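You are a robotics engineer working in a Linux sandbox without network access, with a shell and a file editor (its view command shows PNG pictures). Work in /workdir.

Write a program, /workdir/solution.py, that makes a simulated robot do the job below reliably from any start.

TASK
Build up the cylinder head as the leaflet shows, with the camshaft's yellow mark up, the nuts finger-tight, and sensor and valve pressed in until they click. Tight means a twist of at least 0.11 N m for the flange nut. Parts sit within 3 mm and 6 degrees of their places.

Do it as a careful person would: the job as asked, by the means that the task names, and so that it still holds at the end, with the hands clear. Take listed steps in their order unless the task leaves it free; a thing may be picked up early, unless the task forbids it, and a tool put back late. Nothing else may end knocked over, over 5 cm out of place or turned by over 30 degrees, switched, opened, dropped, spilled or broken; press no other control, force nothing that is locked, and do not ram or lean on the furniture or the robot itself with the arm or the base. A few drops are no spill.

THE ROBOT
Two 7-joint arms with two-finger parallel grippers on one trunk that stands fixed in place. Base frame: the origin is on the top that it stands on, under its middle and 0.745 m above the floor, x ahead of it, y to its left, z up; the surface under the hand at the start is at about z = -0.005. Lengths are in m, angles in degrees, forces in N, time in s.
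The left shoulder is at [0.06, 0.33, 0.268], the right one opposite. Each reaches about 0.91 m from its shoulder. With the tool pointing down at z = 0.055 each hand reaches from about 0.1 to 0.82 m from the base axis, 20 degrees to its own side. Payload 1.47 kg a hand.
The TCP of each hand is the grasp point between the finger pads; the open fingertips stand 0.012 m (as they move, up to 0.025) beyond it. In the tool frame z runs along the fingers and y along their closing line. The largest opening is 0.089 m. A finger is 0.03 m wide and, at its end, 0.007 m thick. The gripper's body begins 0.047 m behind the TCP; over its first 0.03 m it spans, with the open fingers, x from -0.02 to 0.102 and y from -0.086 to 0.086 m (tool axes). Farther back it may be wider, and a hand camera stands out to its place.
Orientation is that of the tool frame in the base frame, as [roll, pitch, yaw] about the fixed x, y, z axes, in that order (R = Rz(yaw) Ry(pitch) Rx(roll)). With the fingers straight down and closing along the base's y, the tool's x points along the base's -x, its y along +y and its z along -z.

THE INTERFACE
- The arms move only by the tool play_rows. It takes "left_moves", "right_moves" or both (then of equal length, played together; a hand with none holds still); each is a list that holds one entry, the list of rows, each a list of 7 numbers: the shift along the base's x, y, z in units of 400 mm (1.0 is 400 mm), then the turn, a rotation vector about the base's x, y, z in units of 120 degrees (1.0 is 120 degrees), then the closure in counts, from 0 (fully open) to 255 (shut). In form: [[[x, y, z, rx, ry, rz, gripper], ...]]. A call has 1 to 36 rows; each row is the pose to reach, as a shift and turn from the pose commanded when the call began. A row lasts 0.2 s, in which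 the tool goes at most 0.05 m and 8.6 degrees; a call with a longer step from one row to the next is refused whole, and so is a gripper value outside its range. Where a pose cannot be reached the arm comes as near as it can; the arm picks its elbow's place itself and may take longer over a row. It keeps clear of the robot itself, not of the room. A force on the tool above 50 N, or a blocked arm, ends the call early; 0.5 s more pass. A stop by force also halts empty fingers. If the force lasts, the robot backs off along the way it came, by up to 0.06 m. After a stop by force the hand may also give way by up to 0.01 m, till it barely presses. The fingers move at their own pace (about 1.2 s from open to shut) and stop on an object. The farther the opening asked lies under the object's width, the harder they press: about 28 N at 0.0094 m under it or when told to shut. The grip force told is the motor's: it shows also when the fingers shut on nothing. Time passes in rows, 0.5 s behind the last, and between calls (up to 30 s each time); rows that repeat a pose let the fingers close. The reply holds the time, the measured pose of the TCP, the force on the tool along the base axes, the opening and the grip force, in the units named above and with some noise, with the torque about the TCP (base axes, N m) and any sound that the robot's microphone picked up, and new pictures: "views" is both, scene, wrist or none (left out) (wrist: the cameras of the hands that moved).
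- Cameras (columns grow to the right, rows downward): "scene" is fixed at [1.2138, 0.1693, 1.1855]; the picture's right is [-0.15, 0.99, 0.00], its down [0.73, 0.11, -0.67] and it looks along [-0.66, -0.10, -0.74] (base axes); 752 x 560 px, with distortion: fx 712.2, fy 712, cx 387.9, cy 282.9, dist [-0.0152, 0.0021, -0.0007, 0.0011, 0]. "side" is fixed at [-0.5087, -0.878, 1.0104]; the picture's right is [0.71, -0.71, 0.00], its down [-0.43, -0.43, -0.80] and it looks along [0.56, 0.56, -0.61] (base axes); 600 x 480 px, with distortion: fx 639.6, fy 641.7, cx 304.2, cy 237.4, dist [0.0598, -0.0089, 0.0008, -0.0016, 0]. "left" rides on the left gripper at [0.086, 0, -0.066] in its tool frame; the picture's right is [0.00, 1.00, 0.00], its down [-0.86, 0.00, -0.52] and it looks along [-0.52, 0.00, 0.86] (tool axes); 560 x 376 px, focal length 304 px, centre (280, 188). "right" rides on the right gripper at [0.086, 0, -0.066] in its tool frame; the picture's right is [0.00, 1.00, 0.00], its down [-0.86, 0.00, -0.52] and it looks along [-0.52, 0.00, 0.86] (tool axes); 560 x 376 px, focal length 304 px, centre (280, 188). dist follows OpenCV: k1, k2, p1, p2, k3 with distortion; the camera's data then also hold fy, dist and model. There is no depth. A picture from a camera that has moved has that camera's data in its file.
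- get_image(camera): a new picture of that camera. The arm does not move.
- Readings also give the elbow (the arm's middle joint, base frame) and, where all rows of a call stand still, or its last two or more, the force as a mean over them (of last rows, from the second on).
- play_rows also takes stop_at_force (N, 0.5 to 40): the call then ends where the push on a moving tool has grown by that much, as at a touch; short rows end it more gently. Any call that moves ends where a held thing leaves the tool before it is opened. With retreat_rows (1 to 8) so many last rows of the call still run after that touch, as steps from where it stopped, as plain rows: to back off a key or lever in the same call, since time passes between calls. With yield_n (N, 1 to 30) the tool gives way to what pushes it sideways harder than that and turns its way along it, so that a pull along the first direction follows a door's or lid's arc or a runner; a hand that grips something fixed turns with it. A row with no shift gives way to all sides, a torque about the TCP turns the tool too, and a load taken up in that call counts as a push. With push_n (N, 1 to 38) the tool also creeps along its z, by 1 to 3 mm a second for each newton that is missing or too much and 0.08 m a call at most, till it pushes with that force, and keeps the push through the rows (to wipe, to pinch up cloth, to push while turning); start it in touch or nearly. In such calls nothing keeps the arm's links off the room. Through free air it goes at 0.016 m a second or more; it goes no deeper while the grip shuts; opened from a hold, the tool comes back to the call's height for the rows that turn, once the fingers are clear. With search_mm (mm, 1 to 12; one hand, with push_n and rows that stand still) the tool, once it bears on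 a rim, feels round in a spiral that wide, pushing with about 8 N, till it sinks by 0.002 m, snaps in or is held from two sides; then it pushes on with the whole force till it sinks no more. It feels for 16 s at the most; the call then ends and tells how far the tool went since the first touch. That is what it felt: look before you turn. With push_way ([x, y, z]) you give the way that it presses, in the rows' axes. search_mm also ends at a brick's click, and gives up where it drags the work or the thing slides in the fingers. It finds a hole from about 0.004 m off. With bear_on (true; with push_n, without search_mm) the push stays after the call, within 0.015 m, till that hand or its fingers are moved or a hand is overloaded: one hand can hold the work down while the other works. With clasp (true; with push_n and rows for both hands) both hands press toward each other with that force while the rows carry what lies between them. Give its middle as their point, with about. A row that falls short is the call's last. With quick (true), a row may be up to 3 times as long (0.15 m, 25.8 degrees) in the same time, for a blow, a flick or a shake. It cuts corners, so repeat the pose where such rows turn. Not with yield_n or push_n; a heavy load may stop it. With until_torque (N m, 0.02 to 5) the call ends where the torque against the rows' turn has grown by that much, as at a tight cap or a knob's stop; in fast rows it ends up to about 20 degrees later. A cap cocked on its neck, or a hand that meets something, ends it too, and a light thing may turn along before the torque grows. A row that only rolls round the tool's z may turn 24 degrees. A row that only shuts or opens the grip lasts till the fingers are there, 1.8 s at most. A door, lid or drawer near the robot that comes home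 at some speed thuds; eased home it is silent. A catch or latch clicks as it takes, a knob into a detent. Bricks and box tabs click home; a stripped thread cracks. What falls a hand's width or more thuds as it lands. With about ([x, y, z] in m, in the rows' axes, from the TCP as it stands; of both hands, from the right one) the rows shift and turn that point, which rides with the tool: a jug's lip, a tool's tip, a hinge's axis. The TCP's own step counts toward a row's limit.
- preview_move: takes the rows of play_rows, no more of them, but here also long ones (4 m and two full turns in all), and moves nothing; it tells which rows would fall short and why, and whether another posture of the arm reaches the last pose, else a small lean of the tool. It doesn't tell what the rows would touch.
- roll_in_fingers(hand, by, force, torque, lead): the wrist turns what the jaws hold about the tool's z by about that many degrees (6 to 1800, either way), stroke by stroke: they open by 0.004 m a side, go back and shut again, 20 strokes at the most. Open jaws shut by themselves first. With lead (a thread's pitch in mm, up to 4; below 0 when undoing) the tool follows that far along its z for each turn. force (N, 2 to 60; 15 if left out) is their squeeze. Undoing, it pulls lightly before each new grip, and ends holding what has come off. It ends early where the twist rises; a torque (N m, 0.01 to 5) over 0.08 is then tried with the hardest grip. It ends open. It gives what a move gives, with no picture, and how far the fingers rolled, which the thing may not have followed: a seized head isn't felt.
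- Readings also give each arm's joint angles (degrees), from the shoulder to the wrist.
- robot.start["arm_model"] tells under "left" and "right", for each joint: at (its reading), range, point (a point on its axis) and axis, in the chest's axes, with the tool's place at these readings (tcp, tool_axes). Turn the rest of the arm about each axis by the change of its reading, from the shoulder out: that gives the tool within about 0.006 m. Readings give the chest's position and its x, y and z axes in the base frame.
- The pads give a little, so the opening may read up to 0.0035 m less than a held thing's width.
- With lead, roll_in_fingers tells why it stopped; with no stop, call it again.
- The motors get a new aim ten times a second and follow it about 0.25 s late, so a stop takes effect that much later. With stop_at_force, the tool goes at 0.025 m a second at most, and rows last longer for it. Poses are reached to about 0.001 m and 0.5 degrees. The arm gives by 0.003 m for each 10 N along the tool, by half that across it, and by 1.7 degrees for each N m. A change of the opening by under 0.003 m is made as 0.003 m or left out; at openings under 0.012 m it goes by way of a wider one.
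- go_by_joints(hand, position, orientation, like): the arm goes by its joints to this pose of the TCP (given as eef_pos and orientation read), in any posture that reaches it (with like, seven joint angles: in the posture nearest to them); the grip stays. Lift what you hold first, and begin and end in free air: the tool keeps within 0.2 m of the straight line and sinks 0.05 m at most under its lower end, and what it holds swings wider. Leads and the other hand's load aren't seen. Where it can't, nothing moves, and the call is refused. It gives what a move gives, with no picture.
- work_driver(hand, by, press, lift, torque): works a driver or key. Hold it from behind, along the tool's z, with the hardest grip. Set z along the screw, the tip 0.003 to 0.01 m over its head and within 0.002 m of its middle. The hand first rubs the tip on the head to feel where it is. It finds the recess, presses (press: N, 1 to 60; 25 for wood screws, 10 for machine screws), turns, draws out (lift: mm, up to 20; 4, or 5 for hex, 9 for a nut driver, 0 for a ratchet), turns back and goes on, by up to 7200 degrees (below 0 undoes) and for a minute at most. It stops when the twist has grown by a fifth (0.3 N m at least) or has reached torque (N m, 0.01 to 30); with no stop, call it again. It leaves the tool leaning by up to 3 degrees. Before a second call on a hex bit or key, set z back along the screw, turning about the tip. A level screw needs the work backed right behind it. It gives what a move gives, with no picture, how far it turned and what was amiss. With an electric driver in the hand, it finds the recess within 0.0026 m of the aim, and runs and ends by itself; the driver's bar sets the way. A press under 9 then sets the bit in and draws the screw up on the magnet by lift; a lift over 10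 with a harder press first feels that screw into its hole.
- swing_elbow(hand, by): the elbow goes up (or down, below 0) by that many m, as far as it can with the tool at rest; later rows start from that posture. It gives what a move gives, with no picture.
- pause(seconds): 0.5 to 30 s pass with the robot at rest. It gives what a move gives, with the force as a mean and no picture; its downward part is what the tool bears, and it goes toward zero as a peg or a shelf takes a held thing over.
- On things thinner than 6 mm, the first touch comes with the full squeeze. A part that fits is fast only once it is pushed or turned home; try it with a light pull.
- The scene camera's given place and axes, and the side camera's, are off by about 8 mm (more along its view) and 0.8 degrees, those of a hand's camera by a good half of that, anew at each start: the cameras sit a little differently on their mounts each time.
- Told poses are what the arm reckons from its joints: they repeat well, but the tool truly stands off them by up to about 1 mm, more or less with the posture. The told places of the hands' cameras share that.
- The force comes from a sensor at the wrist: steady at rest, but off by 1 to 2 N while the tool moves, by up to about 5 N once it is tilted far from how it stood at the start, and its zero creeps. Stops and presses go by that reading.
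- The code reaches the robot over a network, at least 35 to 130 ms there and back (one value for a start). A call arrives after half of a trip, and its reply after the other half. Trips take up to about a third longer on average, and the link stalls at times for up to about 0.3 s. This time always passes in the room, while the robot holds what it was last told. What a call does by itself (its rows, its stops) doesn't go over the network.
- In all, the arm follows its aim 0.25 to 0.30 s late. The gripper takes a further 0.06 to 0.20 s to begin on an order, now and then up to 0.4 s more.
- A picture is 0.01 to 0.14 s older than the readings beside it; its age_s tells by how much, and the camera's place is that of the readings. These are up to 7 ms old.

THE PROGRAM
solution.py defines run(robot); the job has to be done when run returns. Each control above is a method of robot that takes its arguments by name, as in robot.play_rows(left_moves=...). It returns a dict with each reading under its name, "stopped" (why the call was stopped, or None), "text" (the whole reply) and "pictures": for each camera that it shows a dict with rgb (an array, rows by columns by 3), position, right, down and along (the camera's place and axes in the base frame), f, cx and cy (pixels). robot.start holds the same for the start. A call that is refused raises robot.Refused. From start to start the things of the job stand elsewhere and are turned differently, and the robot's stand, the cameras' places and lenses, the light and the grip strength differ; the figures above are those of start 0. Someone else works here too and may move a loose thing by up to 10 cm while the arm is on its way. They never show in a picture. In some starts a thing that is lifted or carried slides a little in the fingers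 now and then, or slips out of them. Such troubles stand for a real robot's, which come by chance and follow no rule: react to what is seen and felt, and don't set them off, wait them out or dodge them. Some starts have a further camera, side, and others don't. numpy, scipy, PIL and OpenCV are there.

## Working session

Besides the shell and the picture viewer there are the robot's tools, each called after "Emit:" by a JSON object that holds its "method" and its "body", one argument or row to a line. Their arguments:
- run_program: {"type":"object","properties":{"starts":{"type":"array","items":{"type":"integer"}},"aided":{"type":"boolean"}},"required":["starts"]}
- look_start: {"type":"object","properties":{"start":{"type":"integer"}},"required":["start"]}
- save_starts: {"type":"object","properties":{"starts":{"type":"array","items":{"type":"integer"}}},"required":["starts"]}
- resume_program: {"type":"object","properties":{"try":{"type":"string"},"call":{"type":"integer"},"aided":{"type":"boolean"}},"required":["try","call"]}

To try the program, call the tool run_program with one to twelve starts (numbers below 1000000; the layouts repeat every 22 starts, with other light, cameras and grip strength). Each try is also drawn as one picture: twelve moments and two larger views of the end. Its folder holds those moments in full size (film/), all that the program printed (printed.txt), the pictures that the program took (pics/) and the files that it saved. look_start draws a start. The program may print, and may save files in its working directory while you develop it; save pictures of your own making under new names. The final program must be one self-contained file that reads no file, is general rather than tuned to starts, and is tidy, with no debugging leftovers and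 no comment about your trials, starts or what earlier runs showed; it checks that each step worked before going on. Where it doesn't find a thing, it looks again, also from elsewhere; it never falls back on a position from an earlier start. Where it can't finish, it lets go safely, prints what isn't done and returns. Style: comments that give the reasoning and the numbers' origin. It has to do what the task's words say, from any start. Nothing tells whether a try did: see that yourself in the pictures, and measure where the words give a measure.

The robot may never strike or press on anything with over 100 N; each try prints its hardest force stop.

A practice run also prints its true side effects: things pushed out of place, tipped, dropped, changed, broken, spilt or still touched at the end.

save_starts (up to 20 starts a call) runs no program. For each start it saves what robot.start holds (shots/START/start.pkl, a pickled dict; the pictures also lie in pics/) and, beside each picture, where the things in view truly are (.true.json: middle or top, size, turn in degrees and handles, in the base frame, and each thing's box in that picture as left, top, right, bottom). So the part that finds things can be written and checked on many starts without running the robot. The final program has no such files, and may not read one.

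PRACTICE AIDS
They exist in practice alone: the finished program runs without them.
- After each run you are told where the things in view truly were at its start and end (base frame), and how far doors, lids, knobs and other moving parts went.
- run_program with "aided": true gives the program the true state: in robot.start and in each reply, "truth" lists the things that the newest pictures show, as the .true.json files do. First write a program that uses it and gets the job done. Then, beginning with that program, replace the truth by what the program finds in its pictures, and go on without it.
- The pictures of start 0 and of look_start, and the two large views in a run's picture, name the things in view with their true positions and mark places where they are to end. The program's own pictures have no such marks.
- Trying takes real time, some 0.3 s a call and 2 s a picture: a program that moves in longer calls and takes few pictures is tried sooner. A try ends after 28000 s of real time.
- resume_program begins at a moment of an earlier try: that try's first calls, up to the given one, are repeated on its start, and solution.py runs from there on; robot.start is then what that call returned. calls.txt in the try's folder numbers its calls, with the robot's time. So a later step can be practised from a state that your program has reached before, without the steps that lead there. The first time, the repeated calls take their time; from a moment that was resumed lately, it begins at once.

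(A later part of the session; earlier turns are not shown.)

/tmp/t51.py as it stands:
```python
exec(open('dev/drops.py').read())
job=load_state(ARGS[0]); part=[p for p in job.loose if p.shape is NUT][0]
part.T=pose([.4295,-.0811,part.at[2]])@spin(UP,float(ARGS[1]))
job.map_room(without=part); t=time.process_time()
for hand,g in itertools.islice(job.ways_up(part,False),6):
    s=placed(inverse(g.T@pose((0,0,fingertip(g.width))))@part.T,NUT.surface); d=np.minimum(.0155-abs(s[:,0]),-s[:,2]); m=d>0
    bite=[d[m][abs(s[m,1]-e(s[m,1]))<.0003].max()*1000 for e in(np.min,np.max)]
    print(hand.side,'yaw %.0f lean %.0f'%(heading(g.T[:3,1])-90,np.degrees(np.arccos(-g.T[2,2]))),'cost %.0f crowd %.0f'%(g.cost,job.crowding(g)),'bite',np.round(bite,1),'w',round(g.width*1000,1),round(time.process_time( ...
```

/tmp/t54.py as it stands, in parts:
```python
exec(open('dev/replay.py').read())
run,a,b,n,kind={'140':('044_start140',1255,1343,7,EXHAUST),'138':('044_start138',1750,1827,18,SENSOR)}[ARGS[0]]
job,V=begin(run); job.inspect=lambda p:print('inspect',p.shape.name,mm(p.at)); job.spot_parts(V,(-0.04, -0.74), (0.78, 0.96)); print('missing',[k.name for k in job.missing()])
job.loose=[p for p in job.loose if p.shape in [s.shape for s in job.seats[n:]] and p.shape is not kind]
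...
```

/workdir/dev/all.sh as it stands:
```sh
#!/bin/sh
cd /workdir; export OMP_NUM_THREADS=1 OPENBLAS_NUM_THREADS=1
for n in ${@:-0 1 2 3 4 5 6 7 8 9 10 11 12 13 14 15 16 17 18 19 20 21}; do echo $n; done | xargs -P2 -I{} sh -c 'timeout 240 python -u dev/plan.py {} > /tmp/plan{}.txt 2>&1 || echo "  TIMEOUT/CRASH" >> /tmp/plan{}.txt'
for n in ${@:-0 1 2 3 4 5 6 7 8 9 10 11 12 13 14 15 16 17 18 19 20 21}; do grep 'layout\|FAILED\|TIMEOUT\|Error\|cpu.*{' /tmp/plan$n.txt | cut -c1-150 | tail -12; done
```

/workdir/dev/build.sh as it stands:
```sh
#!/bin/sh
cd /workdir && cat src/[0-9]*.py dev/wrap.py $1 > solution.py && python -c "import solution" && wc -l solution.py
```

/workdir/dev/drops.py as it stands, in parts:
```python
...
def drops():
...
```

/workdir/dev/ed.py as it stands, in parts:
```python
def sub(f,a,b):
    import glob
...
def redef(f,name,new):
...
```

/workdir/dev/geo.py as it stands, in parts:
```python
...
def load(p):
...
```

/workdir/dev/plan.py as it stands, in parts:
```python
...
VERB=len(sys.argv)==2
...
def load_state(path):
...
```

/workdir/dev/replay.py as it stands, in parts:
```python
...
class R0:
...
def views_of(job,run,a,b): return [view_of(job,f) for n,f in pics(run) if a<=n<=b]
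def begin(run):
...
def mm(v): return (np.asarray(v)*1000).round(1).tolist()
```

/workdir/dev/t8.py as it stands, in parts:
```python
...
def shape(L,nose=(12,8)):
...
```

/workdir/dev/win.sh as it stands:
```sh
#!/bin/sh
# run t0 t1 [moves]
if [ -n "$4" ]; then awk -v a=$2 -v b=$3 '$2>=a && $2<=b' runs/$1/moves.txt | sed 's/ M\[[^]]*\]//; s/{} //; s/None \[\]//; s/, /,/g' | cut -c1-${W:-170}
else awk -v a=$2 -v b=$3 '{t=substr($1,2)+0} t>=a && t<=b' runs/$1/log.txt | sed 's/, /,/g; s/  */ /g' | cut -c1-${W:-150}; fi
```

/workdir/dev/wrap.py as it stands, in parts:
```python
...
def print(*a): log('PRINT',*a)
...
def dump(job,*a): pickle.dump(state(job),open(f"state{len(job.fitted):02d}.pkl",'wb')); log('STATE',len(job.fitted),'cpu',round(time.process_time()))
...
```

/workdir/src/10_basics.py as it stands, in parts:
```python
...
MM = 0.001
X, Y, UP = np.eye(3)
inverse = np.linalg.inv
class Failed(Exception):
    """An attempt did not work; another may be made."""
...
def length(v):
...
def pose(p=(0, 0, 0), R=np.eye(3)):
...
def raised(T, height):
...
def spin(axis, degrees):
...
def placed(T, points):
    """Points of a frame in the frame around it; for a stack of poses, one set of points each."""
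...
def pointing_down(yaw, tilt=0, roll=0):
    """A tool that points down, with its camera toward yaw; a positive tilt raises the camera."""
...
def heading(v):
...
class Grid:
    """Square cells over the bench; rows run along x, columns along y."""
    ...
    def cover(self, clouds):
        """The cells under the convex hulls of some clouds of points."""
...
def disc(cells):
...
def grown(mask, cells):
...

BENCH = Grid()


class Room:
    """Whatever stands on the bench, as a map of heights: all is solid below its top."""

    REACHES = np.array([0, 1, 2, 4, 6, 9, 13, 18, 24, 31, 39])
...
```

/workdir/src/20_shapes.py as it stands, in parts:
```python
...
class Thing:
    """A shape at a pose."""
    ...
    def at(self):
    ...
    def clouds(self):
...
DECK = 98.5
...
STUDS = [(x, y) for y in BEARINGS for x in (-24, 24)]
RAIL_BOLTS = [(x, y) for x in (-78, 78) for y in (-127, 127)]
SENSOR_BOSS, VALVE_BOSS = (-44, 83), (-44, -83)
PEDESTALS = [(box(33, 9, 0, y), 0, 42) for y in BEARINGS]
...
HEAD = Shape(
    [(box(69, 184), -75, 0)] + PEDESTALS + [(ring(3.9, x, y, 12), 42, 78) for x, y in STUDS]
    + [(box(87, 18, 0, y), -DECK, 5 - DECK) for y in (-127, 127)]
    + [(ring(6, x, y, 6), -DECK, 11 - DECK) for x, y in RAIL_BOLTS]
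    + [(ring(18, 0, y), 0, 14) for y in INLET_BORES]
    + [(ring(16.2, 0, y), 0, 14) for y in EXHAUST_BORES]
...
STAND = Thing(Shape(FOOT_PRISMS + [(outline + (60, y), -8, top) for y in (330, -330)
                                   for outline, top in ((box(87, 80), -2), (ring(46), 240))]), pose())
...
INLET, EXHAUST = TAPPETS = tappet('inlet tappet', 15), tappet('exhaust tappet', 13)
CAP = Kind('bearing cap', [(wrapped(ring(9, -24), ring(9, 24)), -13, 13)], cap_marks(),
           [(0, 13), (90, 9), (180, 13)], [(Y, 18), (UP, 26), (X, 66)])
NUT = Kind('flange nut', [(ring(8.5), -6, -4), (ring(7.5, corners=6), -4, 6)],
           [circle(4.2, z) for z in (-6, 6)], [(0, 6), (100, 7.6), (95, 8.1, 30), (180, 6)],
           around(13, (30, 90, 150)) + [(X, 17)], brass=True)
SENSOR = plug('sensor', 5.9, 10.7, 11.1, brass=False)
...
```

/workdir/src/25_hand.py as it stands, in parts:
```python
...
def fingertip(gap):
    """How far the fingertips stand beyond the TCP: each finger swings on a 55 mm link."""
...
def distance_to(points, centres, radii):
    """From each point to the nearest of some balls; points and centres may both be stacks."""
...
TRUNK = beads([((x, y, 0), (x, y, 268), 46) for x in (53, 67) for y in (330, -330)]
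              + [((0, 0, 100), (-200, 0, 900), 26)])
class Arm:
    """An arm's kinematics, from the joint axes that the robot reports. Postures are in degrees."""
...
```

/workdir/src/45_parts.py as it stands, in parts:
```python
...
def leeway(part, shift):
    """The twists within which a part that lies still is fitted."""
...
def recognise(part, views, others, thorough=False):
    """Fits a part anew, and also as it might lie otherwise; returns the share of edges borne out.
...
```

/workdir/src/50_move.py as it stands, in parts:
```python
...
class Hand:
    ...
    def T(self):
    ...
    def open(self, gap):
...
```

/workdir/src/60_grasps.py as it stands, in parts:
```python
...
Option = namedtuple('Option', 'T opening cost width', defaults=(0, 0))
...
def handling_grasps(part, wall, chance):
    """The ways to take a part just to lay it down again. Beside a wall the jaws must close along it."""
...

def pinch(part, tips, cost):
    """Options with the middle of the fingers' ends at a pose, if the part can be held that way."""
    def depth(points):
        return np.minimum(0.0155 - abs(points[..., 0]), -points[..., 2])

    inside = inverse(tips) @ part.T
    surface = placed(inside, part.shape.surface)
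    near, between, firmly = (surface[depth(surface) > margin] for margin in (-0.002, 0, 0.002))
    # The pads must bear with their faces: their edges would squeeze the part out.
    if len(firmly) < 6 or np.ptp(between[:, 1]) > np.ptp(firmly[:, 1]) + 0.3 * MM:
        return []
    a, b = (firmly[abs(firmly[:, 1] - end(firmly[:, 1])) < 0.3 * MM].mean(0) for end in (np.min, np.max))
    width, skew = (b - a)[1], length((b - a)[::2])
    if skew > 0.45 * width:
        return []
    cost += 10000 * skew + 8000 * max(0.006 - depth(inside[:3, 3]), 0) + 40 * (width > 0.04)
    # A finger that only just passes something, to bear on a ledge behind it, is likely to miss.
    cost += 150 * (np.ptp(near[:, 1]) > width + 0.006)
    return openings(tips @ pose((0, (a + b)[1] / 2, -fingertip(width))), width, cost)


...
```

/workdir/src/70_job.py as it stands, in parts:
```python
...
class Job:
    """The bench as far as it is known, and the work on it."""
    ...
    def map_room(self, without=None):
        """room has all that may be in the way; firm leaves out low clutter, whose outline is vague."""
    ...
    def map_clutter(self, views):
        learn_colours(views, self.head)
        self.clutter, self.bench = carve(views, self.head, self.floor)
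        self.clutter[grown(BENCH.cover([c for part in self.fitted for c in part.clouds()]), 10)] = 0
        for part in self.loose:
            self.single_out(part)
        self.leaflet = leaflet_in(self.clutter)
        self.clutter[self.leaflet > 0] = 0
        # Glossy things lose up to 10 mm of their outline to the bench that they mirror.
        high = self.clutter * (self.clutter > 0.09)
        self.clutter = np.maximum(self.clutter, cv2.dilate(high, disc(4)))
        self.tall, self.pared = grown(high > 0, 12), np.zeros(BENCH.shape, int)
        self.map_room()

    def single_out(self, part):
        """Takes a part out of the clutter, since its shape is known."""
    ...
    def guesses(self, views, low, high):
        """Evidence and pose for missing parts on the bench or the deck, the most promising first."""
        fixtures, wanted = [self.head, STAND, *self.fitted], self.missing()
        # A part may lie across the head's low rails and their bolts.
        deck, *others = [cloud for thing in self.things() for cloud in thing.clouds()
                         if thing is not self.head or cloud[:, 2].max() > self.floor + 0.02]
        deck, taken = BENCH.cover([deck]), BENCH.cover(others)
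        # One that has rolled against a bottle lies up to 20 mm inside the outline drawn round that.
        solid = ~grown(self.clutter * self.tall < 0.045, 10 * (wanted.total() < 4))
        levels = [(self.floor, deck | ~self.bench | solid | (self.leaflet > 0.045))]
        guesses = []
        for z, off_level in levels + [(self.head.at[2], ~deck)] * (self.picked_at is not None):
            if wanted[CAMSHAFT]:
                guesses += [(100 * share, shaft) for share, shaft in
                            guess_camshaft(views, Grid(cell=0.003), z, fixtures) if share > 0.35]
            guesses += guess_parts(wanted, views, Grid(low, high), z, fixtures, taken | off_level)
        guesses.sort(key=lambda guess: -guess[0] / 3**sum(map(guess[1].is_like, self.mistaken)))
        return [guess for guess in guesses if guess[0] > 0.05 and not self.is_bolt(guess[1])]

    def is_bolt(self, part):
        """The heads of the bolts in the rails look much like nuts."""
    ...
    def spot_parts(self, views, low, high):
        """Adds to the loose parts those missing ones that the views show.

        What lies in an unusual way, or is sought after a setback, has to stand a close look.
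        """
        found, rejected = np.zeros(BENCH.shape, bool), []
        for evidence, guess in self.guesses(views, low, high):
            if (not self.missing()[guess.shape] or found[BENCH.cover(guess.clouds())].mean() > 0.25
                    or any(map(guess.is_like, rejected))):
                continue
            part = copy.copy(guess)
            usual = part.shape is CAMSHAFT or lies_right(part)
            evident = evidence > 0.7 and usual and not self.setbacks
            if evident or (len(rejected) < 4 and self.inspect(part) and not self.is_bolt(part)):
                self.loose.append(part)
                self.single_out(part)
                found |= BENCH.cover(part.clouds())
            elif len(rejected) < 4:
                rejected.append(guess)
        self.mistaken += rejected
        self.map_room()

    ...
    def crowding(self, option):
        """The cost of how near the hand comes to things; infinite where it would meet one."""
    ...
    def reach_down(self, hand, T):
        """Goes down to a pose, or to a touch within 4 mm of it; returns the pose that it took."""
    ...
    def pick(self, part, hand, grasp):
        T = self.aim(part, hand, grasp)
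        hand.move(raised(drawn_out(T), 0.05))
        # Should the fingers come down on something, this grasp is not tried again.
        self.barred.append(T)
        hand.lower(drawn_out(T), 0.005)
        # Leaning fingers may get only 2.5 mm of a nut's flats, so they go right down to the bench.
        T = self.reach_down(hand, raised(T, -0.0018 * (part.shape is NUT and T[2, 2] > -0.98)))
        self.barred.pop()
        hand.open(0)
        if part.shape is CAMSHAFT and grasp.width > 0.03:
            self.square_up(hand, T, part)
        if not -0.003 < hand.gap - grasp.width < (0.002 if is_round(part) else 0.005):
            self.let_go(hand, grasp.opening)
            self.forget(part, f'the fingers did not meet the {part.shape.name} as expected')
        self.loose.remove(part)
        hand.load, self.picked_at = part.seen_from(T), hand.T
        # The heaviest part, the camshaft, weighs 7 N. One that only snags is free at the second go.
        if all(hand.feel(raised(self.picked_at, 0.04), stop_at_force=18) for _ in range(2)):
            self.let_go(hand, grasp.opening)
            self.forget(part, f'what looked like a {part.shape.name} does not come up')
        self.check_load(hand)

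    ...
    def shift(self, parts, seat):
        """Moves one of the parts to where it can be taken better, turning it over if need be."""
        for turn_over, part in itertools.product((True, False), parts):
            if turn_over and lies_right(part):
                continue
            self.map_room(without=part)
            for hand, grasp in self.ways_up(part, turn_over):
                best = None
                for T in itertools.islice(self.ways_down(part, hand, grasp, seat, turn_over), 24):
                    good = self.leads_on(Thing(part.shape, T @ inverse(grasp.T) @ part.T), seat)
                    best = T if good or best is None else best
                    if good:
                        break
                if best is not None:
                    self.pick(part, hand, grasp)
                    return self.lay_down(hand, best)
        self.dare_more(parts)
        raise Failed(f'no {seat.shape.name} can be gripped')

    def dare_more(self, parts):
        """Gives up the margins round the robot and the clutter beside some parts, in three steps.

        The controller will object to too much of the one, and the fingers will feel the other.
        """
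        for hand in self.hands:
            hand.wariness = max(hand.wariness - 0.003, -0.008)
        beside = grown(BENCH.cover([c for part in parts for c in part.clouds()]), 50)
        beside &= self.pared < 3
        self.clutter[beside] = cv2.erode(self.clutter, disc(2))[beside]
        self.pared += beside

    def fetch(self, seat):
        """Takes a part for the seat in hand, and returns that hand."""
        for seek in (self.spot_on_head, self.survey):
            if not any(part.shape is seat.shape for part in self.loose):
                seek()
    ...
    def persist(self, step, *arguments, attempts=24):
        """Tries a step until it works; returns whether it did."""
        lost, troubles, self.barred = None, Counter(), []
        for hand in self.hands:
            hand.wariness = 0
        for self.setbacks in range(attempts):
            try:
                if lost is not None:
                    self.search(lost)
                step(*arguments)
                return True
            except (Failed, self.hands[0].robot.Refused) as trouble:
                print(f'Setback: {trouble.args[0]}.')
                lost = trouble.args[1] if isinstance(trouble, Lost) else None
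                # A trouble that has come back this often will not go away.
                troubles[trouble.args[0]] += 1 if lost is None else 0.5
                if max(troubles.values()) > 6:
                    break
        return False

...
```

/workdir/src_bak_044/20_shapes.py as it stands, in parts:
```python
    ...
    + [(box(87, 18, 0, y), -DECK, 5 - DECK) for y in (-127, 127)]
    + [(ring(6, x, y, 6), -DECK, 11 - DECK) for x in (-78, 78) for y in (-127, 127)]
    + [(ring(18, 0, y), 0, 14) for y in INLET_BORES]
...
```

```bash
cd /workdir; sh dev/win.sh 043_start33 2050 2300 | cut -c1-170 | head -24; python - <<'E'
import json,glob
for f in sorted(glob.glob('runs/043_start33/v*.json'))[165:260]:
    d=json.load(open(f)); tr=[t['centre'] for t in d['truth'] or [] if t['name']=='flange nut' and t['centre'][2]<.15]
    if d['stack'][-1]=='search' or f.endswith('0.json'): print(f[-9:-5],d['stack'][-1],d['fitted'],tr)
E
```

```text
[2060 c1119] fit flange nut ['v195'] share 0.55 px 212 moved [0.5,1.4,-2.9] 2.6 deg
[2060 c1119] gap 0.0129
[2062 c1120] refused go_by_joints it found no way there; nothing from [-21.0,26.0,0.0,109.0,0.0,45.0,94.0] to [124.0,-24.0,-99.0,116.0,-30.0,56.0,-118
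[2065 c1121] refused go_by_joints it found no way there; nothing from [44.0,2.0,-42.0,112.0,-15.0,51.0,-8.0] to [119.0,-23.0,-96.0,116.0,-29.0,56.0,-1
[2069 c1123] go_by_joints {} z 225.7 F [-0.4,0.5,0.5] stopped (right hand): the held thing left the tool; the commanded pose heard: thud
[2069 c1123] PRINT Setback: the flange nut slipped out of the fingers.
[2069 c1123] search [564.9,-193.7,203.5]
[2094 c1134] CHANGE v185 v196 3 3 [456.6,-256.2,184.8] score 0.04 true [('flange n',[430.0,-139.0,175.0],0)]
[2146 c1157] INSPECT flange nut v203 4 [339.8,-136.1,104.9] tilt 95 true share 0.21 moved [-1.9,4.3,0.0] 29.6 deg 
[2161 c1162] OTHER POSTURE [9.0,0.0,3.0,131.0,0.0,49.0,46.0] [29.0,1.0,-17.0,131.0,0.0,49.0,46.0]
[2165 c1164] OTHER POSTURE [7.0,1.0,2.0,131.0,0.0,49.0,-46.0] [-8.0,1.0,18.0,131.0,-0.0,49.0,-46.0]
[2169 c1167] INSPECT flange nut v207 4 [501.3,-250.8,6.4] tilt 95 true share 0.36 moved [0.0,-3.0,-0.0] 169.6 deg 
[2169 c1167] missing {} odd [('flange nut',[501.3,-250.8,6.4],np.float64(-0.1))]
[2169 c1167] install flange nut [362.4,21.5,170.8]
[2169 c1167] pick flange nut [285.6,-490.7,4.3] right yaw 91 lean 0 w 13.0 open 25.0
[2180 c1173] recognise flange nut v211 tilt 0 true share 0.69 moved [-0.2,0.2,0.0] 3.6 deg 
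[2191 c1183] fit flange nut ['v212'] share 0.59 px 223 moved [0.1,-2.6,-2.1] 1.4 deg
[2191 c1183] gap 0.0132
[2202 c1189] fit flange nut ['v213'] share 0.59 px 213 moved [-2.2,-1.0,-1.3] 0.7 deg
[2207 c1193] play_rows {'stop_at_force': 5} z 200.0 F [0.0,1.2,0.8] stopped in row 7 (right hand): the force on the tool changed by as muc
[2207 c1193] brought yaw 22 lean 0 off [-0.0,0.3,6.8] J [109.0,1.0,-60.0,121.0,1.0,58.0,26.0]
[2276 c1202] roll_in_fingers {'by': 1000} z 195.9 F [-0.4,0.9,0.6] 
[2279 c1207] STATE 15 cpu 301
[2279 c1207] install flange nut [410.1,27.3,170.8]
v170 lay_down 10 [[0.524, -0.159, 0.004], [0.51, -0.349, 0.004], [0.348, -0.421, 0.004], [0.357, -0.36, 0.004]]
v180 lay_down 11 [[0.524, -0.159, 0.004], [0.51, -0.349, 0.004], [0.348, -0.421, 0.004], [0.357, -0.36, 0.004]]
v190 check_load 12 [[0.524, -0.159, 0.004], [0.51, -0.349, 0.004], [0.357, -0.36, 0.004]]
v199 search 14 [[0.524, -0.159, 0.004], [0.357, -0.36, 0.004]]
v200 search 14 [[0.524, -0.159, 0.004], [0.357, -0.36, 0.004]]
v201 search 14 [[0.524, -0.159, 0.004], [0.357, -0.36, 0.004]]
v202 search 14 [[0.524, -0.159, 0.004], [0.357, -0.36, 0.004]]
v210 spot_parts 14 [[0.524, -0.159, 0.004], [0.357, -0.36, 0.004]]
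v220 check_load 15 [[0.524, -0.159, 0.004], [0.431, -0.44, 0.044]]
v230 check_load 16 []
v232 search 17 []
v233 search 17 []
v234 search 17 []
v235 search 17 []
v240 spot_parts 17 []
v250 spot_parts 17 []
```

```bash
cd /workdir; sh dev/build.sh; grep -n "def load_state" -A12 dev/*.py | cut -c1-260; export OMP_NUM_THREADS=1 OPENBLAS_NUM_THREADS=1
python - <<'E'
import pickle,os
o=pickle.load(open('runs/041_start118/state07.pkl','rb')); s=pickle.load(open('/tmp/st140.pkl','rb')); s.update(resting=o['resting'],at_work=o['at_work']); pickle.dump(s,open('runs/044_start140/state07.pkl','wb'))
E
cat > /tmp/t55.py <<'E'
exec(open('dev/drops.py').read())
fit=lambda *a,**k:(1,100); recognise=lambda *a,**k:1; VERB=True
def nosurvey(): raise Failed('survey')
job=load_state('044_start140/state07.pkl'); job.portraits=lambda:[]; job.inspect=lambda p:True; job.survey=nosurvey
part=Thing(EXHAUST,pose([.5605,.620,job.floor+.013])@spin(UP,42+90)@spin(X,90)); job.loose.append(part); job.single_out(part)
print(job.persist(job.install,job.seats[len(job.fitted)],attempts=5))
E
cat > /tmp/t56.py <<'E'
exec(open('dev/replay.py').read())
run='044_start143'; job,V=begin(run); job.fitted=job.seats[:18]; job.picked_at=pose()
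W=views_of(job,run,1343,1356); job.missing=lambda:Counter({SENSOR:1})
best=None
for x,y in itertools.product((.1,.11,.12),(.27,.28,.29)):
  for yaw in range(0,360,45):
    p=Thing(SENSOR,pose([x,y,job.floor])@spin(UP,yaw)@SENSOR.rests[0]); s=fit(p,W,leeway(p,.006),[STAND])[0]
    if not best or s>best[0]: best=s,p
p=best[1]; print(recognise(p,W,[STAND],True),mm(p.at),'floor',job.floor,'axis',heading(p.T[:3,2]),'r',length(p.at[:2]-[.06,.33]),'az',heading(p.at-[.06,.33,0]))
np.save('/tmp/s143.npy',p.T)
pickle.dump(dict(head=job.head.T,clutter=job.clutter,bench=job.bench,tall=job.tall,leaflet=np.float32(job.leaflet),loose=[('sensor',p.T)],seats=[(p.shape.name,p.T) for p in job.seats],fitted=list(range(18)),cams=[h.camera.__dict__ for h in job.hands]),open(f'/tmp/st143.pkl','wb'))
job.clutter[:]=0; job.map_room(); out=[]
c,r=Arm.HAND
for g in handling_grasps(p,0,job.chance):
    d=distance_to(placed(g.T,c),*TRUNK)-r-.028
    if d.min()>-.012 and job.crowding(g)<np.inf: out.append((round(d.min()*1e3,1),int(d.argmin()),round(heading(g.T[:3,1])-90),round(np.degrees(np.arccos(-g.T[2,2]))),round(g.width*1e3),round(g.cost),round(length(g.T[:2,3]-[.06,.33])*1e3)))
for o in sorted(out)[::-1][:16:2]: print(o)
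print(len(r),r)
E
timeout 130 python -u /tmp/t55.py > /tmp/a.txt 2>&1 & timeout 130 python /tmp/t56.py; wait; cat /tmp/a.txt | cut -c1-150
```

```text
2278 solution.py
dev/plan.py:68:def load_state(path):
dev/plan.py-69-    st=pickle.load(open('/workdir/runs/'+path,'rb')); n=int(re.search(r'start(\d+)',path)[1])
dev/plan.py-70-    job=Job(M2(n%22)); job.head=Thing(HEAD,st['head']); job.clutter,job.bench,job.tall=st['clutter'],st['bench'],st['tall']; set_leaflet(job,st)
dev/plan.py-71-    job.loose=[Thing(KINDS[n],T) for n,T in st['loose']]; job.seats=[Thing(KINDS[n],T) for n,T in st['seats']]; job.fitted=[job.seats[k] for k in st['fitted']]
dev/plan.py-72-    for h,c in zip(job.hands,st['cams']): h.camera.__dict__.update(c)
dev/plan.py-73-    job.map_room()
dev/plan.py-74-    for h in job.hands: job.park(h)
dev/plan.py-75-    return job
dev/plan.py-76-def run_views(run,last=None):
dev/plan.py-77-    job=load_state(run+'/state00.pkl'); cams={h.side:h.camera for h in job.hands}
dev/plan.py-78-    for f in sorted(glob.glob(f'/workdir/runs/{run}/v*.png')):
dev/plan.py-79-        d=json.load(open(f[:-4]+'.json'))
dev/plan.py-80-        if last is None or d['stack'][-1] in last:
0.49946417434403134 [110.8, 275.0, 9.0] floor -0.0017345833443999231 axis -137.79545536759534 r 0.07488306262699129 az -47.31785692306684
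(np.float64(3.6), 17, -228, 30, 21, 320, 105)
(np.float64(1.0), 14, -228, 14, 21, 302, 103)
(np.float64(-1.5), 17, -228, 39, 21, 332, 102)
(np.float64(-2.7), 14, -228, 22, 21, 315, 99)
(np.float64(-4.0), 14, -225, 21, 51, 165, 98)
(np.float64(-4.4), 14, -225, 14, 51, 163, 98)
(np.float64(-5.1), 14, -228, 16, 51, 160, 97)
(np.float64(-6.4), 14, -225, 21, 51, 159, 96)
22 [0.045 0.045 0.045 0.045 0.025 0.025 0.025 0.025 0.025 0.022 0.022 0.022
 0.022 0.025 0.025 0.025 0.    0.    0.    0.    0.    0.   ]
Setback: no exhaust tappet can be gripped.
  pick exhaust tappet [0.56  0.62  0.006] left yaw -138 lean 19 open+ 12 crowd 29
  LAY exhaust tappet [0.516 0.292 0.024] yaw -78 lean 19
  pick exhaust tappet [0.51  0.32  0.006] left yaw 102 lean 17 open+ 12 crowd 0
  LAY exhaust tappet [0.506 0.337 0.025] yaw -78 lean -73
  pick exhaust tappet [0.51  0.32  0.006] left yaw -123 lean 0 open+ 12 crowd 0
  into yaw 95 lean 0 crowd 38 [ 19. -22.  -1. 156.  -0.  46. 114.] cpu 26
True
```

```bash
cd /workdir; export OMP_NUM_THREADS=1 OPENBLAS_NUM_THREADS=1; cat > /tmp/t57.py <<'E'
exec(open('dev/replay.py').read())
for s,a,b,kinds,by in (('140',1346,1352,(EXHAUST,SENSOR,INLET,CAP),(-78,-127)),('138',1835,1841,(EXHAUST,SENSOR,INLET,CAP),(-78,-127)))[int(ARGS[0]):][:1]:
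    st=pickle.load(open(f'/tmp/st{s}.pkl','rb')); job=Job(R0()); job.head=Thing(HEAD,st['head'])
    for h,c in zip(job.hands,st['cams']): h.camera.__dict__.update(c)
    W=views_of(job,'044_start'+s,a,b)
    for kind in kinds:
      o=[]
      for dy in (-12,0,12):
        p=Thing(kind,pose(placed(job.head.T,np.array([by[0]+3,by[1]+dy,-DECK])*MM))@kind.rests[0]); r=recognise(p,W,[job.head],True); o.append((round(r,2),mm(placed(inverse(job.head.T),p.at))))
      print(s,kind.name,*[f'{a:.2f} {b}' for a,b in o])
E
timeout 100 python -u /tmp/t57.py 0 > /tmp/a.txt 2>&1 & timeout 100 python -u /tmp/t57.py 1; wait; cat /tmp/a.txt; grep -h "INSPECT" runs/04[123]*/log.txt | grep "true (" | sed 's/.*INSPECT \([a-z ]*\) v.*share \([0-9.]*\).*/\1 \2/' | sort | awk '{k=$1; v[k]=v[k]" "$NF} END{for(k in v) print k, v[k]}' | cut -c1-200
```

```text
138 exhaust tappet 0.35 [-73.6, -140.0, -84.8] 0.26 [-73.8, -131.6, -85.5] 0.26 [-72.0, -117.7, -84.8]
138 sensor 0.26 [-74.4, -138.6, -87.8] 0.33 [-74.5, -121.4, -87.8] 0.32 [-74.5, -121.3, -87.8]
138 inlet tappet 0.22 [-71.3, -133.0, -85.5] 0.24 [-71.4, -133.6, -85.5] 0.22 [-68.7, -119.5, -85.5]
138 bearing cap 0.25 [-73.0, -143.4, -89.5] 0.27 [-71.2, -117.2, -89.5] 0.29 [-69.8, -117.8, -89.5]
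140 exhaust tappet 0.35 [-74.7, -137.4, -84.8] 0.46 [-74.8, -125.0, -81.8] 0.19 [-77.0, -117.2, -85.5]
140 sensor 0.25 [-74.7, -139.5, -87.8] 0.27 [-76.8, -121.8, -87.8] 0.24 [-76.9, -120.2, -87.8]
140 inlet tappet 0.21 [-74.6, -134.9, -85.5] 0.24 [-74.8, -128.2, -85.5] 0.32 [-72.7, -119.5, -80.5]
140 bearing cap 0.23 [-74.0, -143.5, -89.5] 0.16 [-67.4, -116.6, -89.5] 0.22 [-73.3, -113.6, -89.5]
flange  0.40 0.42 0.48 0.48 0.49 0.55 0.55 0.56 0.59 0.61 0.63 0.64 0.69
inlet  0.45 0.48 0.51 0.51 0.52 0.54 0.54 0.56 0.57 0.58 0.59 0.60 0.60 0.60 0.60 0.60 0.60 0.60 0.61 0.61 0.61 0.62 0.63 0.63 0.64 0.67 0.68 0.68 0.79
bearing  0.35 0.43 0.51 0.54 0.57 0.59 0.60 0.61 0.64 0.64
exhaust  0.44 0.51 0.51 0.51 0.53 0.54 0.55 0.56 0.58 0.61 0.62 0.63 0.63 0.64 0.70 0.70 0.71 0.71 0.72
```

```bash
cd /workdir; export OMP_NUM_THREADS=1 OPENBLAS_NUM_THREADS=1; python - <<'E'
exec(open('dev/ed.py').read())
redef('70','is_bolt','''
    def is_rail(self, part):
        """The rails' ends look like black parts half inside the casting, and their bolts like nuts."""
        x, y, z = placed(inverse(self.head.T), part.at) / MM
        return z < 0 and abs(abs(y) - 127) < 18 and abs(x) < (84 if part.shape is NUT else 79)
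''')
sub('70',"self.is_bolt(guess[1])","self.is_rail(guess[1])")
sub('70',"self.is_bolt(part)","self.is_rail(part)")
sub('20',"""RAIL_BOLTS = [(x, y) for x in (-78, 78) for y in (-127, 127)]
""","")
sub('20',"""11 - DECK) for x, y in RAIL_BOLTS]""","""11 - DECK) for x in (-78, 78) for y in (-127, 127)]""")
redef('70','dare_more','''
    def dare_more(self, parts):
        """Gives up the margins round the robot and the clutter beside some parts, in three steps.

        The controller will object to too much of the one, and the fingers will feel the other.
        If that is not enough, they may be no parts at all, and the bench is searched anew.
        """
        for hand in self.hands:
            hand.wariness = max(hand.wariness - 0.003, -0.008)
        beside = grown(footprint(parts), 50) & (self.pared < 3)
        self.clutter[beside] = cv2.erode(self.clutter, disc(2))[beside]
        self.pared += beside
        if not beside.any():
            self.loose = [part for part in self.loose if part not in parts]
            self.mistaken += parts
''')
sub('70',"grown(BENCH.cover([c for part in self.fitted for c in part.clouds()]), 10)","grown(footprint(self.fitted), 10)")
sub('10',"""BENCH = Grid()
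""","""BENCH = Grid()


def footprint(things):
    return BENCH.cover([cloud for thing in things for cloud in thing.clouds()])
""")
sub('70',"""                if max(troubles.values()) > 6:""","""                if max(troubles.values()) > 7:""")
E
grep -n "class Thing" -B1 -A14 src/20_shapes.py; sh dev/build.sh
timeout 200 python /tmp/t54.py 140 > /tmp/a.txt 2>&1 & timeout 200 python /tmp/t54.py 138; wait; cat /tmp/a.txt; timeout 250 sh dev/all.sh 14 17
```

```text
70-
71:class Thing:
72-    """A shape at a pose."""
73-
74-    def __init__(self, shape, T):
75-        self.shape, self.T = shape, T
76-
77-    @property
78-    def at(self):
79-        return self.T[:3, 3]
80-
81-    def clouds(self):
82-        return [placed(self.T, cloud) for cloud in self.shape.clouds]
83-
84-    def seen_from(self, T):
85-        return Thing(self.shape, inverse(T) @ self.T)
2284 solution.py
missing ['sensor']
0.73 sensor [301.6, 66.4, 10.3] 0.0
0.07 sensor [-8.6, -331.4, 28.7] 1.0
38.58112666899999
inspect flange nut [502.7, -345.6, -0.6]
missing ['flange nut']
0.57 exhaust tappet [560.9, 621.5, 6.4] 0.0
0.57 exhaust tappet [560.9, 621.5, 6.4] 0.0
0.38 exhaust tappet [561.4, 620.3, 6.4] 1.0
0.29 exhaust tappet [-11.4, -348.3, 6.4] 0.0
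0.29 exhaust tappet [-11.4, -348.3, 6.4] 0.0
0.27 exhaust tappet [-10.8, 351.3, 6.4] 0.0
0.27 exhaust tappet [-10.8, 351.3, 6.4] 0.0
52.821493905000004
layout 14
  FAILED flange nut [ 0.435 -0.051  0.165] no flange nut can be gripped
  cpu 63 {'J': 149, 'r': 389} H 20 20 20 21 21 21 21 21 22 22 22 25 28 30 legs 49 portraits 4
layout 17
  cpu 78 {'J': 183, 'r': 476} H 21 21 21 21 21 21 21 21 21 21 21 21 22 22 22 22 24 25 26 29 legs 70 portraits 4
```

```bash
cd /workdir; export OMP_NUM_THREADS=1 OPENBLAS_NUM_THREADS=1; grep -n "attempts\|range(" dev/plan.py | cut -c1-160 | head; cat > /tmp/t58.py <<'E'
exec(open('dev/drops.py').read())
job=load_state('043_start36/state17.pkl'); part=[p for p in job.loose if p.shape is NUT][0]
part.T=pose([.430,-.0805,part.at[2]])@spin(UP,-5); print('in head',(placed(inverse(job.head.T),part.at)*1e3).round(1),heading(job.head.T[:,0]))
foot=part.at-.006*UP
for nfit in (17,8):
  job.fitted=job.seats[:nfit]; job.map_room(without=part); print('fitted',nfit)
  for yaw in (-65,-72,-95,-118,-125,115,85,55):
    o=[]
    for tilt in (0,8,12,16,20,25,30,42,53,64):
      tilt*=np.sign(yaw); best=None
      for aside in np.arange(0,22,.5)*-np.sign(yaw):
        tips=pose(foot)@spin(UP,yaw)@pose(np.array([aside,0,2+15.5*np.sin(np.radians(abs(tilt)))])*MM)@pointing_down(0,tilt)
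        g=Option(tips@pose((0,0,-fingertip(.013))),.02,0,.013)
        if job.crowding(g)<np.inf:
            s=placed(inverse(tips),part.at+.006*UP); best=min(.0155-abs(s[0]),-s[2])*1e3; break
      o.append('  -  ' if best is None else '%5.1f'%best)
    print(yaw,*o)
E
timeout 100 python /tmp/t58.py; python dev/show.py 043_start36:191:430,-80,0:90 034_start14:92:430,-80,0:90 034_start14:93 043_start36:192:440,-72,0:60
```

```text
in head [  17.3 -195.1  -92.5] 3.6054564222499605
fitted 17
-65   -     -     -     0.9   1.0  -0.9  -2.6  -5.0   -     -  
-72   -     -    -6.5   1.4   1.5  -0.0  -1.6  -3.6   -     -  
-95   -     -     -    -1.9   1.5   0.4  -0.8  -3.0   -     -  
-118   -     -     -     -    -0.7  -2.2  -4.1  -7.0   -     -  
-125   -     -     -     -    -4.9  -3.2  -5.1  -8.3   -     -  
115   -     -     -     -     -     -     -    -7.0  -5.4  -4.0
85   -     -     -     -     -     -     -   -10.0  -2.6  -1.7
55   -     -     -     -     -     -     -   -14.7  -9.4  -8.5
fitted 8
-65   -     -     -     -     -     -     -     -     -     -  
-72   -     -     -     -     -     -     -     -     -     -  
-95   -     -     -     -     -     -     -     -     -     -  
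-118   -     -     -     -     -     -     -     -     -     -  
-125   -     -     -     -     -     -     -     -     -     -  
115   -     -     -     -     -     -     -     -     -     -  
85   -     -     -     -     -     -     -     -     -     -  
55   -     -     -     -     -     -     -     -     -     -  
```

View /workdir/v/m.png

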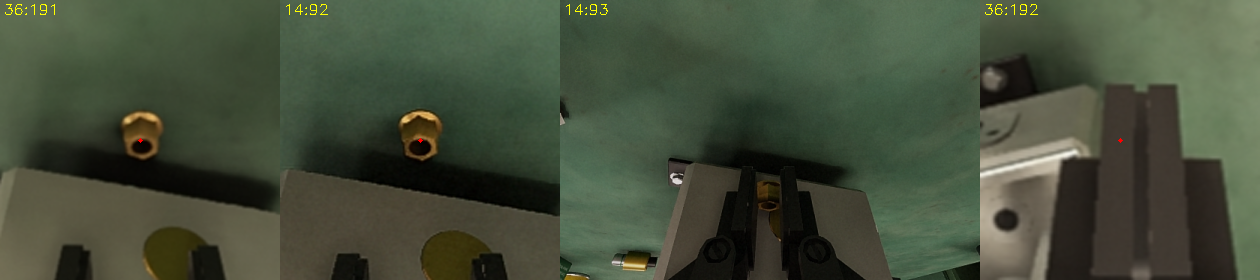

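```bash
cd /workdir; export OMP_NUM_THREADS=1 OPENBLAS_NUM_THREADS=1; python - <<'E'
exec(open('dev/ed.py').read())
sub('70',"""        # Leaning fingers may get only 2.5 mm of a nut's flats, so they go right down to the bench.
        T = self.reach_down(hand, raised(T, -0.0018 * (part.shape is NUT and T[2, 2] > -0.98)))
""","""        T = self.reach_down(hand, deepened(T, part))
""")
sub('60',"""def pinch(part, tips, cost):""","""def deepened(T, part):
    \"\"\"Leaning fingers get little of a nut's flats, so they give up their 2 mm over the bench.\"\"\"
    return raised(T, -0.0018 * (part.shape is NUT and T[2, 2] > -0.98))


def pinch(part, tips, cost):""")
sub('60',"""    inside = inverse(tips) @ part.T
""","""    inside = inverse(deepened(tips, part)) @ part.T
""")
sub('60',"""    # A finger that only just passes""","""    # Tool and nut may each be 1 mm off, so a deeper bite is worth going nearer to a wall.
    cost += 150000 * max(0.0033 - min(depth(a), depth(b)), 0) * (part.shape is NUT)
    # A finger that only just passes""")
E
sh dev/build.sh; timeout 60 python /tmp/t51.py 043_start36/state17.pkl -5 & timeout 60 python /tmp/t51.py 043_start36/state17.pkl -15.5 > /tmp/b.txt; wait; echo; cat /tmp/b.txt;  timeout 60 python /tmp/t51.py 043_start36/state17.pkl 10 & timeout 60 python /tmp/t51.py 043_start36/state17.pkl 25 > /tmp/b.txt; wait; echo; cat /tmp/b.txt; grep -B3 -A3 "FAILED" /tmp/plan14.txt | cut -c1-140; tail -22 dev/plan.py | cut -c1-200
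```

```text
2290 solution.py
right yaw 85 lean 20 cost 92 crowd 20 bite [1.6 1.6] w 15.0 5
right yaw -251 lean 16 cost 93 crowd 24 bite [2.7 2.5] w 13.0 5
left yaw 85 lean 20 cost 92 crowd 20 bite [1.6 1.6] w 15.0 5
right yaw -245 lean 19 cost 89 crowd 37 bite [2.5 2.5] w 13.0 5
left yaw -251 lean 16 cost 93 crowd 24 bite [2.7 2.5] w 13.0 6
left yaw -245 lean 19 cost 89 crowd 37 bite [2.5 2.5] w 13.0 6

right yaw -256 lean 19 cost 89 crowd 5 bite [2.5 2.5] w 13.0 4
left yaw -256 lean 19 cost 89 crowd 5 bite [2.5 2.5] w 13.0 5
right yaw -256 lean 19 cost 119 crowd 4 bite [2.5 2.5] w 13.0 5
left yaw -256 lean 19 cost 119 crowd 4 bite [2.5 2.5] w 13.0 6
right yaw -256 lean 20 cost 159 crowd 0 bite [1.6 1.6] w 13.0 6
left yaw -256 lean 20 cost 159 crowd 0 bite [1.6 1.6] w 13.0 6
right yaw -260 lean 20 cost 92 crowd 9 bite [1.6 1.6] w 15.0 5
left yaw -260 lean 20 cost 92 crowd 9 bite [1.6 1.6] w 15.0 5
right yaw -260 lean 20 cost 122 crowd 8 bite [1.6 1.6] w 15.0 6
left yaw -260 lean 20 cost 122 crowd 8 bite [1.6 1.6] w 15.0 6

right yaw 79 lean 20 cost 285 crowd 1 bite [0.5 1. ] w 12.9 7
left yaw 79 lean 20 cost 285 crowd 1 bite [0.5 1. ] w 12.9 8
right yaw 79 lean 20 cost 315 crowd 1 bite [0.5 1. ] w 12.9 8
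left yaw 79 lean 20 cost 315 crowd 1 bite [0.5 1. ] w 12.9 8
  into yaw 4 lean 0 crowd 19 [  7. -19.   1. 143.   0.  56.  11.] cpu 51
  pick flange nut [ 0.444 -0.16  -0.001] right yaw 160 lean 0 open+ 12 crowd 0
  into yaw 4 lean 0 crowd 17 [ 45.  -5.  -5. 130.  -1.  55.  37.] cpu 52
  FAILED flange nut [ 0.435 -0.051  0.165] no flange nut can be gripped
  pick sensor [0.33  0.598 0.003] left yaw -49 lean -45 open+ 12 crowd 0
  into yaw -131 lean 45 crowd 0 [ 52. -12.   3. 153. -49.  63. -43.] cpu 62
  pick valve [0.527 0.265 0.006] left yaw -179 lean -35 open+ 12 crowd 13
    job.survey=nosurvey
    for seat in job.seats:
        try: job.install(seat)
        except Failed as e:
            if 'boss' not in str(e): print('  FAILED',seat.shape.name,seat.at.round(3),e)
            for h in job.hands: h.open(.05)
            if seat not in job.fitted: job.fitted.append(seat)
    c=Counter(job.hands[0].robot.calls); print('  cpu',round(time.process_time()-t),dict(c),'H',*sorted(h for h,_ in HT)[8:],'legs',sum(n for _,n in HT),'portraits',len(job.as_it_was[0]),flush=True)
def load_state(path):
    st=pickle.load(open('/workdir/runs/'+path,'rb')); n=int(re.search(r'start(\d+)',path)[1])
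    job=Job(M2(n%22)); job.head=Thing(HEAD,st['head']); job.clutter,job.bench,job.tall=st['clutter'],st['bench'],st['tall']; set_leaflet(job,st)
    job.loose=[Thing(KINDS[n],T) for n,T in st['loose']]; job.seats=[Thing(KINDS[n],T) for n,T in st['seats']]; job.fitted=[job.seats[k] for k in st['fitted']]
    for h,c in zip(job.hands,st['cams']): h.camera.__dict__.update(c)
    job.map_room()
    for h in job.hands: job.park(h)
    return job
def run_views(run,last=None):
    job=load_state(run+'/state00.pkl'); cams={h.side:h.camera for h in job.hands}
    for f in sorted(glob.glob(f'/workdir/runs/{run}/v*.png')):
        d=json.load(open(f[:-4]+'.json'))
        if last is None or d['stack'][-1] in last:
            v=load_view(f,cams); v.d=d; yield job,v
```

```bash
cd /workdir; export OMP_NUM_THREADS=1 OPENBLAS_NUM_THREADS=1; python - <<'E'
exec(open('dev/ed.py').read())
sub('60',"""    # Tool and nut may each be 1 mm off, so a deeper bite is worth going nearer to a wall.
    cost += 150000 * max(0.0033 - min(depth(a), depth(b)), 0) * (part.shape is NUT)
""","""    if part.shape is NUT:
        # Tool and nut may each be 1 mm off, so the bite must be deep. Across its corners, it turns.
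        cost += 150000 * max(0.0033 - min(depth(a), depth(b)), 0) + 80 * (0.014 < width < 0.016)
""")
E
sh dev/build.sh; timeout 60 python /tmp/t51.py 043_start36/state17.pkl -5 | head -2
cat > /tmp/t59.py <<'E'
exec(open('dev/drops.py').read())
fit=lambda *a,**k:(1,100); recognise=lambda *a,**k:1; VERB=True
def nosurvey(): raise Failed('survey')
_l=Job.lay_down
def l(s,h,T):
    _l(s,h,T); p=s.loose[0]; r=min(NUT.rests,key=lambda r:abs(np.arccos(r[2,2].clip(-1,1))-np.arccos(p.T[2,2].clip(-1,1)))); print('   laid at tilt',np.degrees(np.arccos(p.T[2,2])).round()); p.T=pose([*p.at[:2],s.floor])@spin(UP,heading(p.T[:3,2])+90)@r
Job.lay_down=l
for r in NUT.rests[1:]:
    job=load_state('043_start36/state17.pkl'); job.portraits=lambda:[]; job.inspect=lambda p:True; job.survey=nosurvey
    part=[p for p in job.loose if p.shape is NUT][0]; part.T=pose([.40,-.2,job.floor])@spin(UP,40)@r
    print(job.persist(job.install,job.seats[17],attempts=2))
E
timeout 110 python -u /tmp/t59.py > /tmp/b.txt 2>&1 & timeout 150 sh dev/all.sh 14; wait; cut -c1-120 /tmp/b.txt; grep -A1 "nut \[ 0.4[23].* -0.0[78]" /tmp/plan14.txt; rm -rf src_bak_045; cp -r src src_bak_045; cat src/[0-9]*.py > solution.py; python -c "import solution"
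```

```text
2291 solution.py
right yaw -251 lean 16 cost 93 crowd 24 bite [2.7 2.5] w 13.0 4
right yaw -245 lean 19 cost 89 crowd 37 bite [2.5 2.5] w 13.0 5
layout 14
  cpu 67 {'J': 162, 'r': 418} H 20 20 20 20 21 21 21 21 21 21 22 22 22 25 28 30 legs 55 portraits 4
  pick flange nut [ 0.4   -0.2    0.001] right yaw -50 lean 0 open+ 12 crowd 0
  LAY flange nut [ 0.433 -0.175  0.02 ] yaw 100 lean -65
   laid at tilt 35.0
  pick flange nut [ 0.43  -0.16  -0.001] right yaw -50 lean 0 open+ 12 crowd 0
  into yaw 4 lean 0 crowd 18 [ 36.   2.   1. 122.  -0.  56.  33.] cpu 6
True
  pick flange nut [ 0.4   -0.2    0.001] right yaw -50 lean 0 open+ 12 crowd 0
  LAY flange nut [ 0.433 -0.175  0.02 ] yaw 100 lean -65
   laid at tilt 30.0
  pick flange nut [ 0.43  -0.16  -0.001] right yaw -50 lean 0 open+ 12 crowd 0
  into yaw 4 lean 0 crowd 18 [ 36.   2.   1. 122.  -0.  56.  33.] cpu 11
True
  pick flange nut [ 0.4   -0.2   -0.001] right yaw -80 lean 0 open+ 12 crowd 0
  LAY flange nut [ 0.433 -0.176  0.02 ] yaw 100 lean -65
   laid at tilt 115.0
  pick flange nut [ 0.43  -0.16   0.001] right yaw -80 lean 0 open+ 12 crowd 0
  LAY flange nut [ 0.428 -0.16   0.02 ] yaw 10 lean 0
   laid at tilt 100.0
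  pick flange nut [ 0.43  -0.16   0.001] right yaw -170 lean 0 open+ 12 crowd 0
  LAY flange nut [ 0.433 -0.175  0.02 ] yaw 100 lean -65
   laid at tilt 35.0
  pick flange nut [ 0.43  -0.16  -0.001] right yaw -50 lean 0 open+ 12 crowd 0
  into yaw 4 lean 0 crowd 18 [ 36.   2.   1. 122.  -0.  56.  33.] cpu 28
True
  pick flange nut [ 0.429 -0.079 -0.001] right yaw -71 lean 19 open+ 12 crowd 15
  LAY flange nut [ 0.449 -0.153  0.023] yaw 19 lean 19
```

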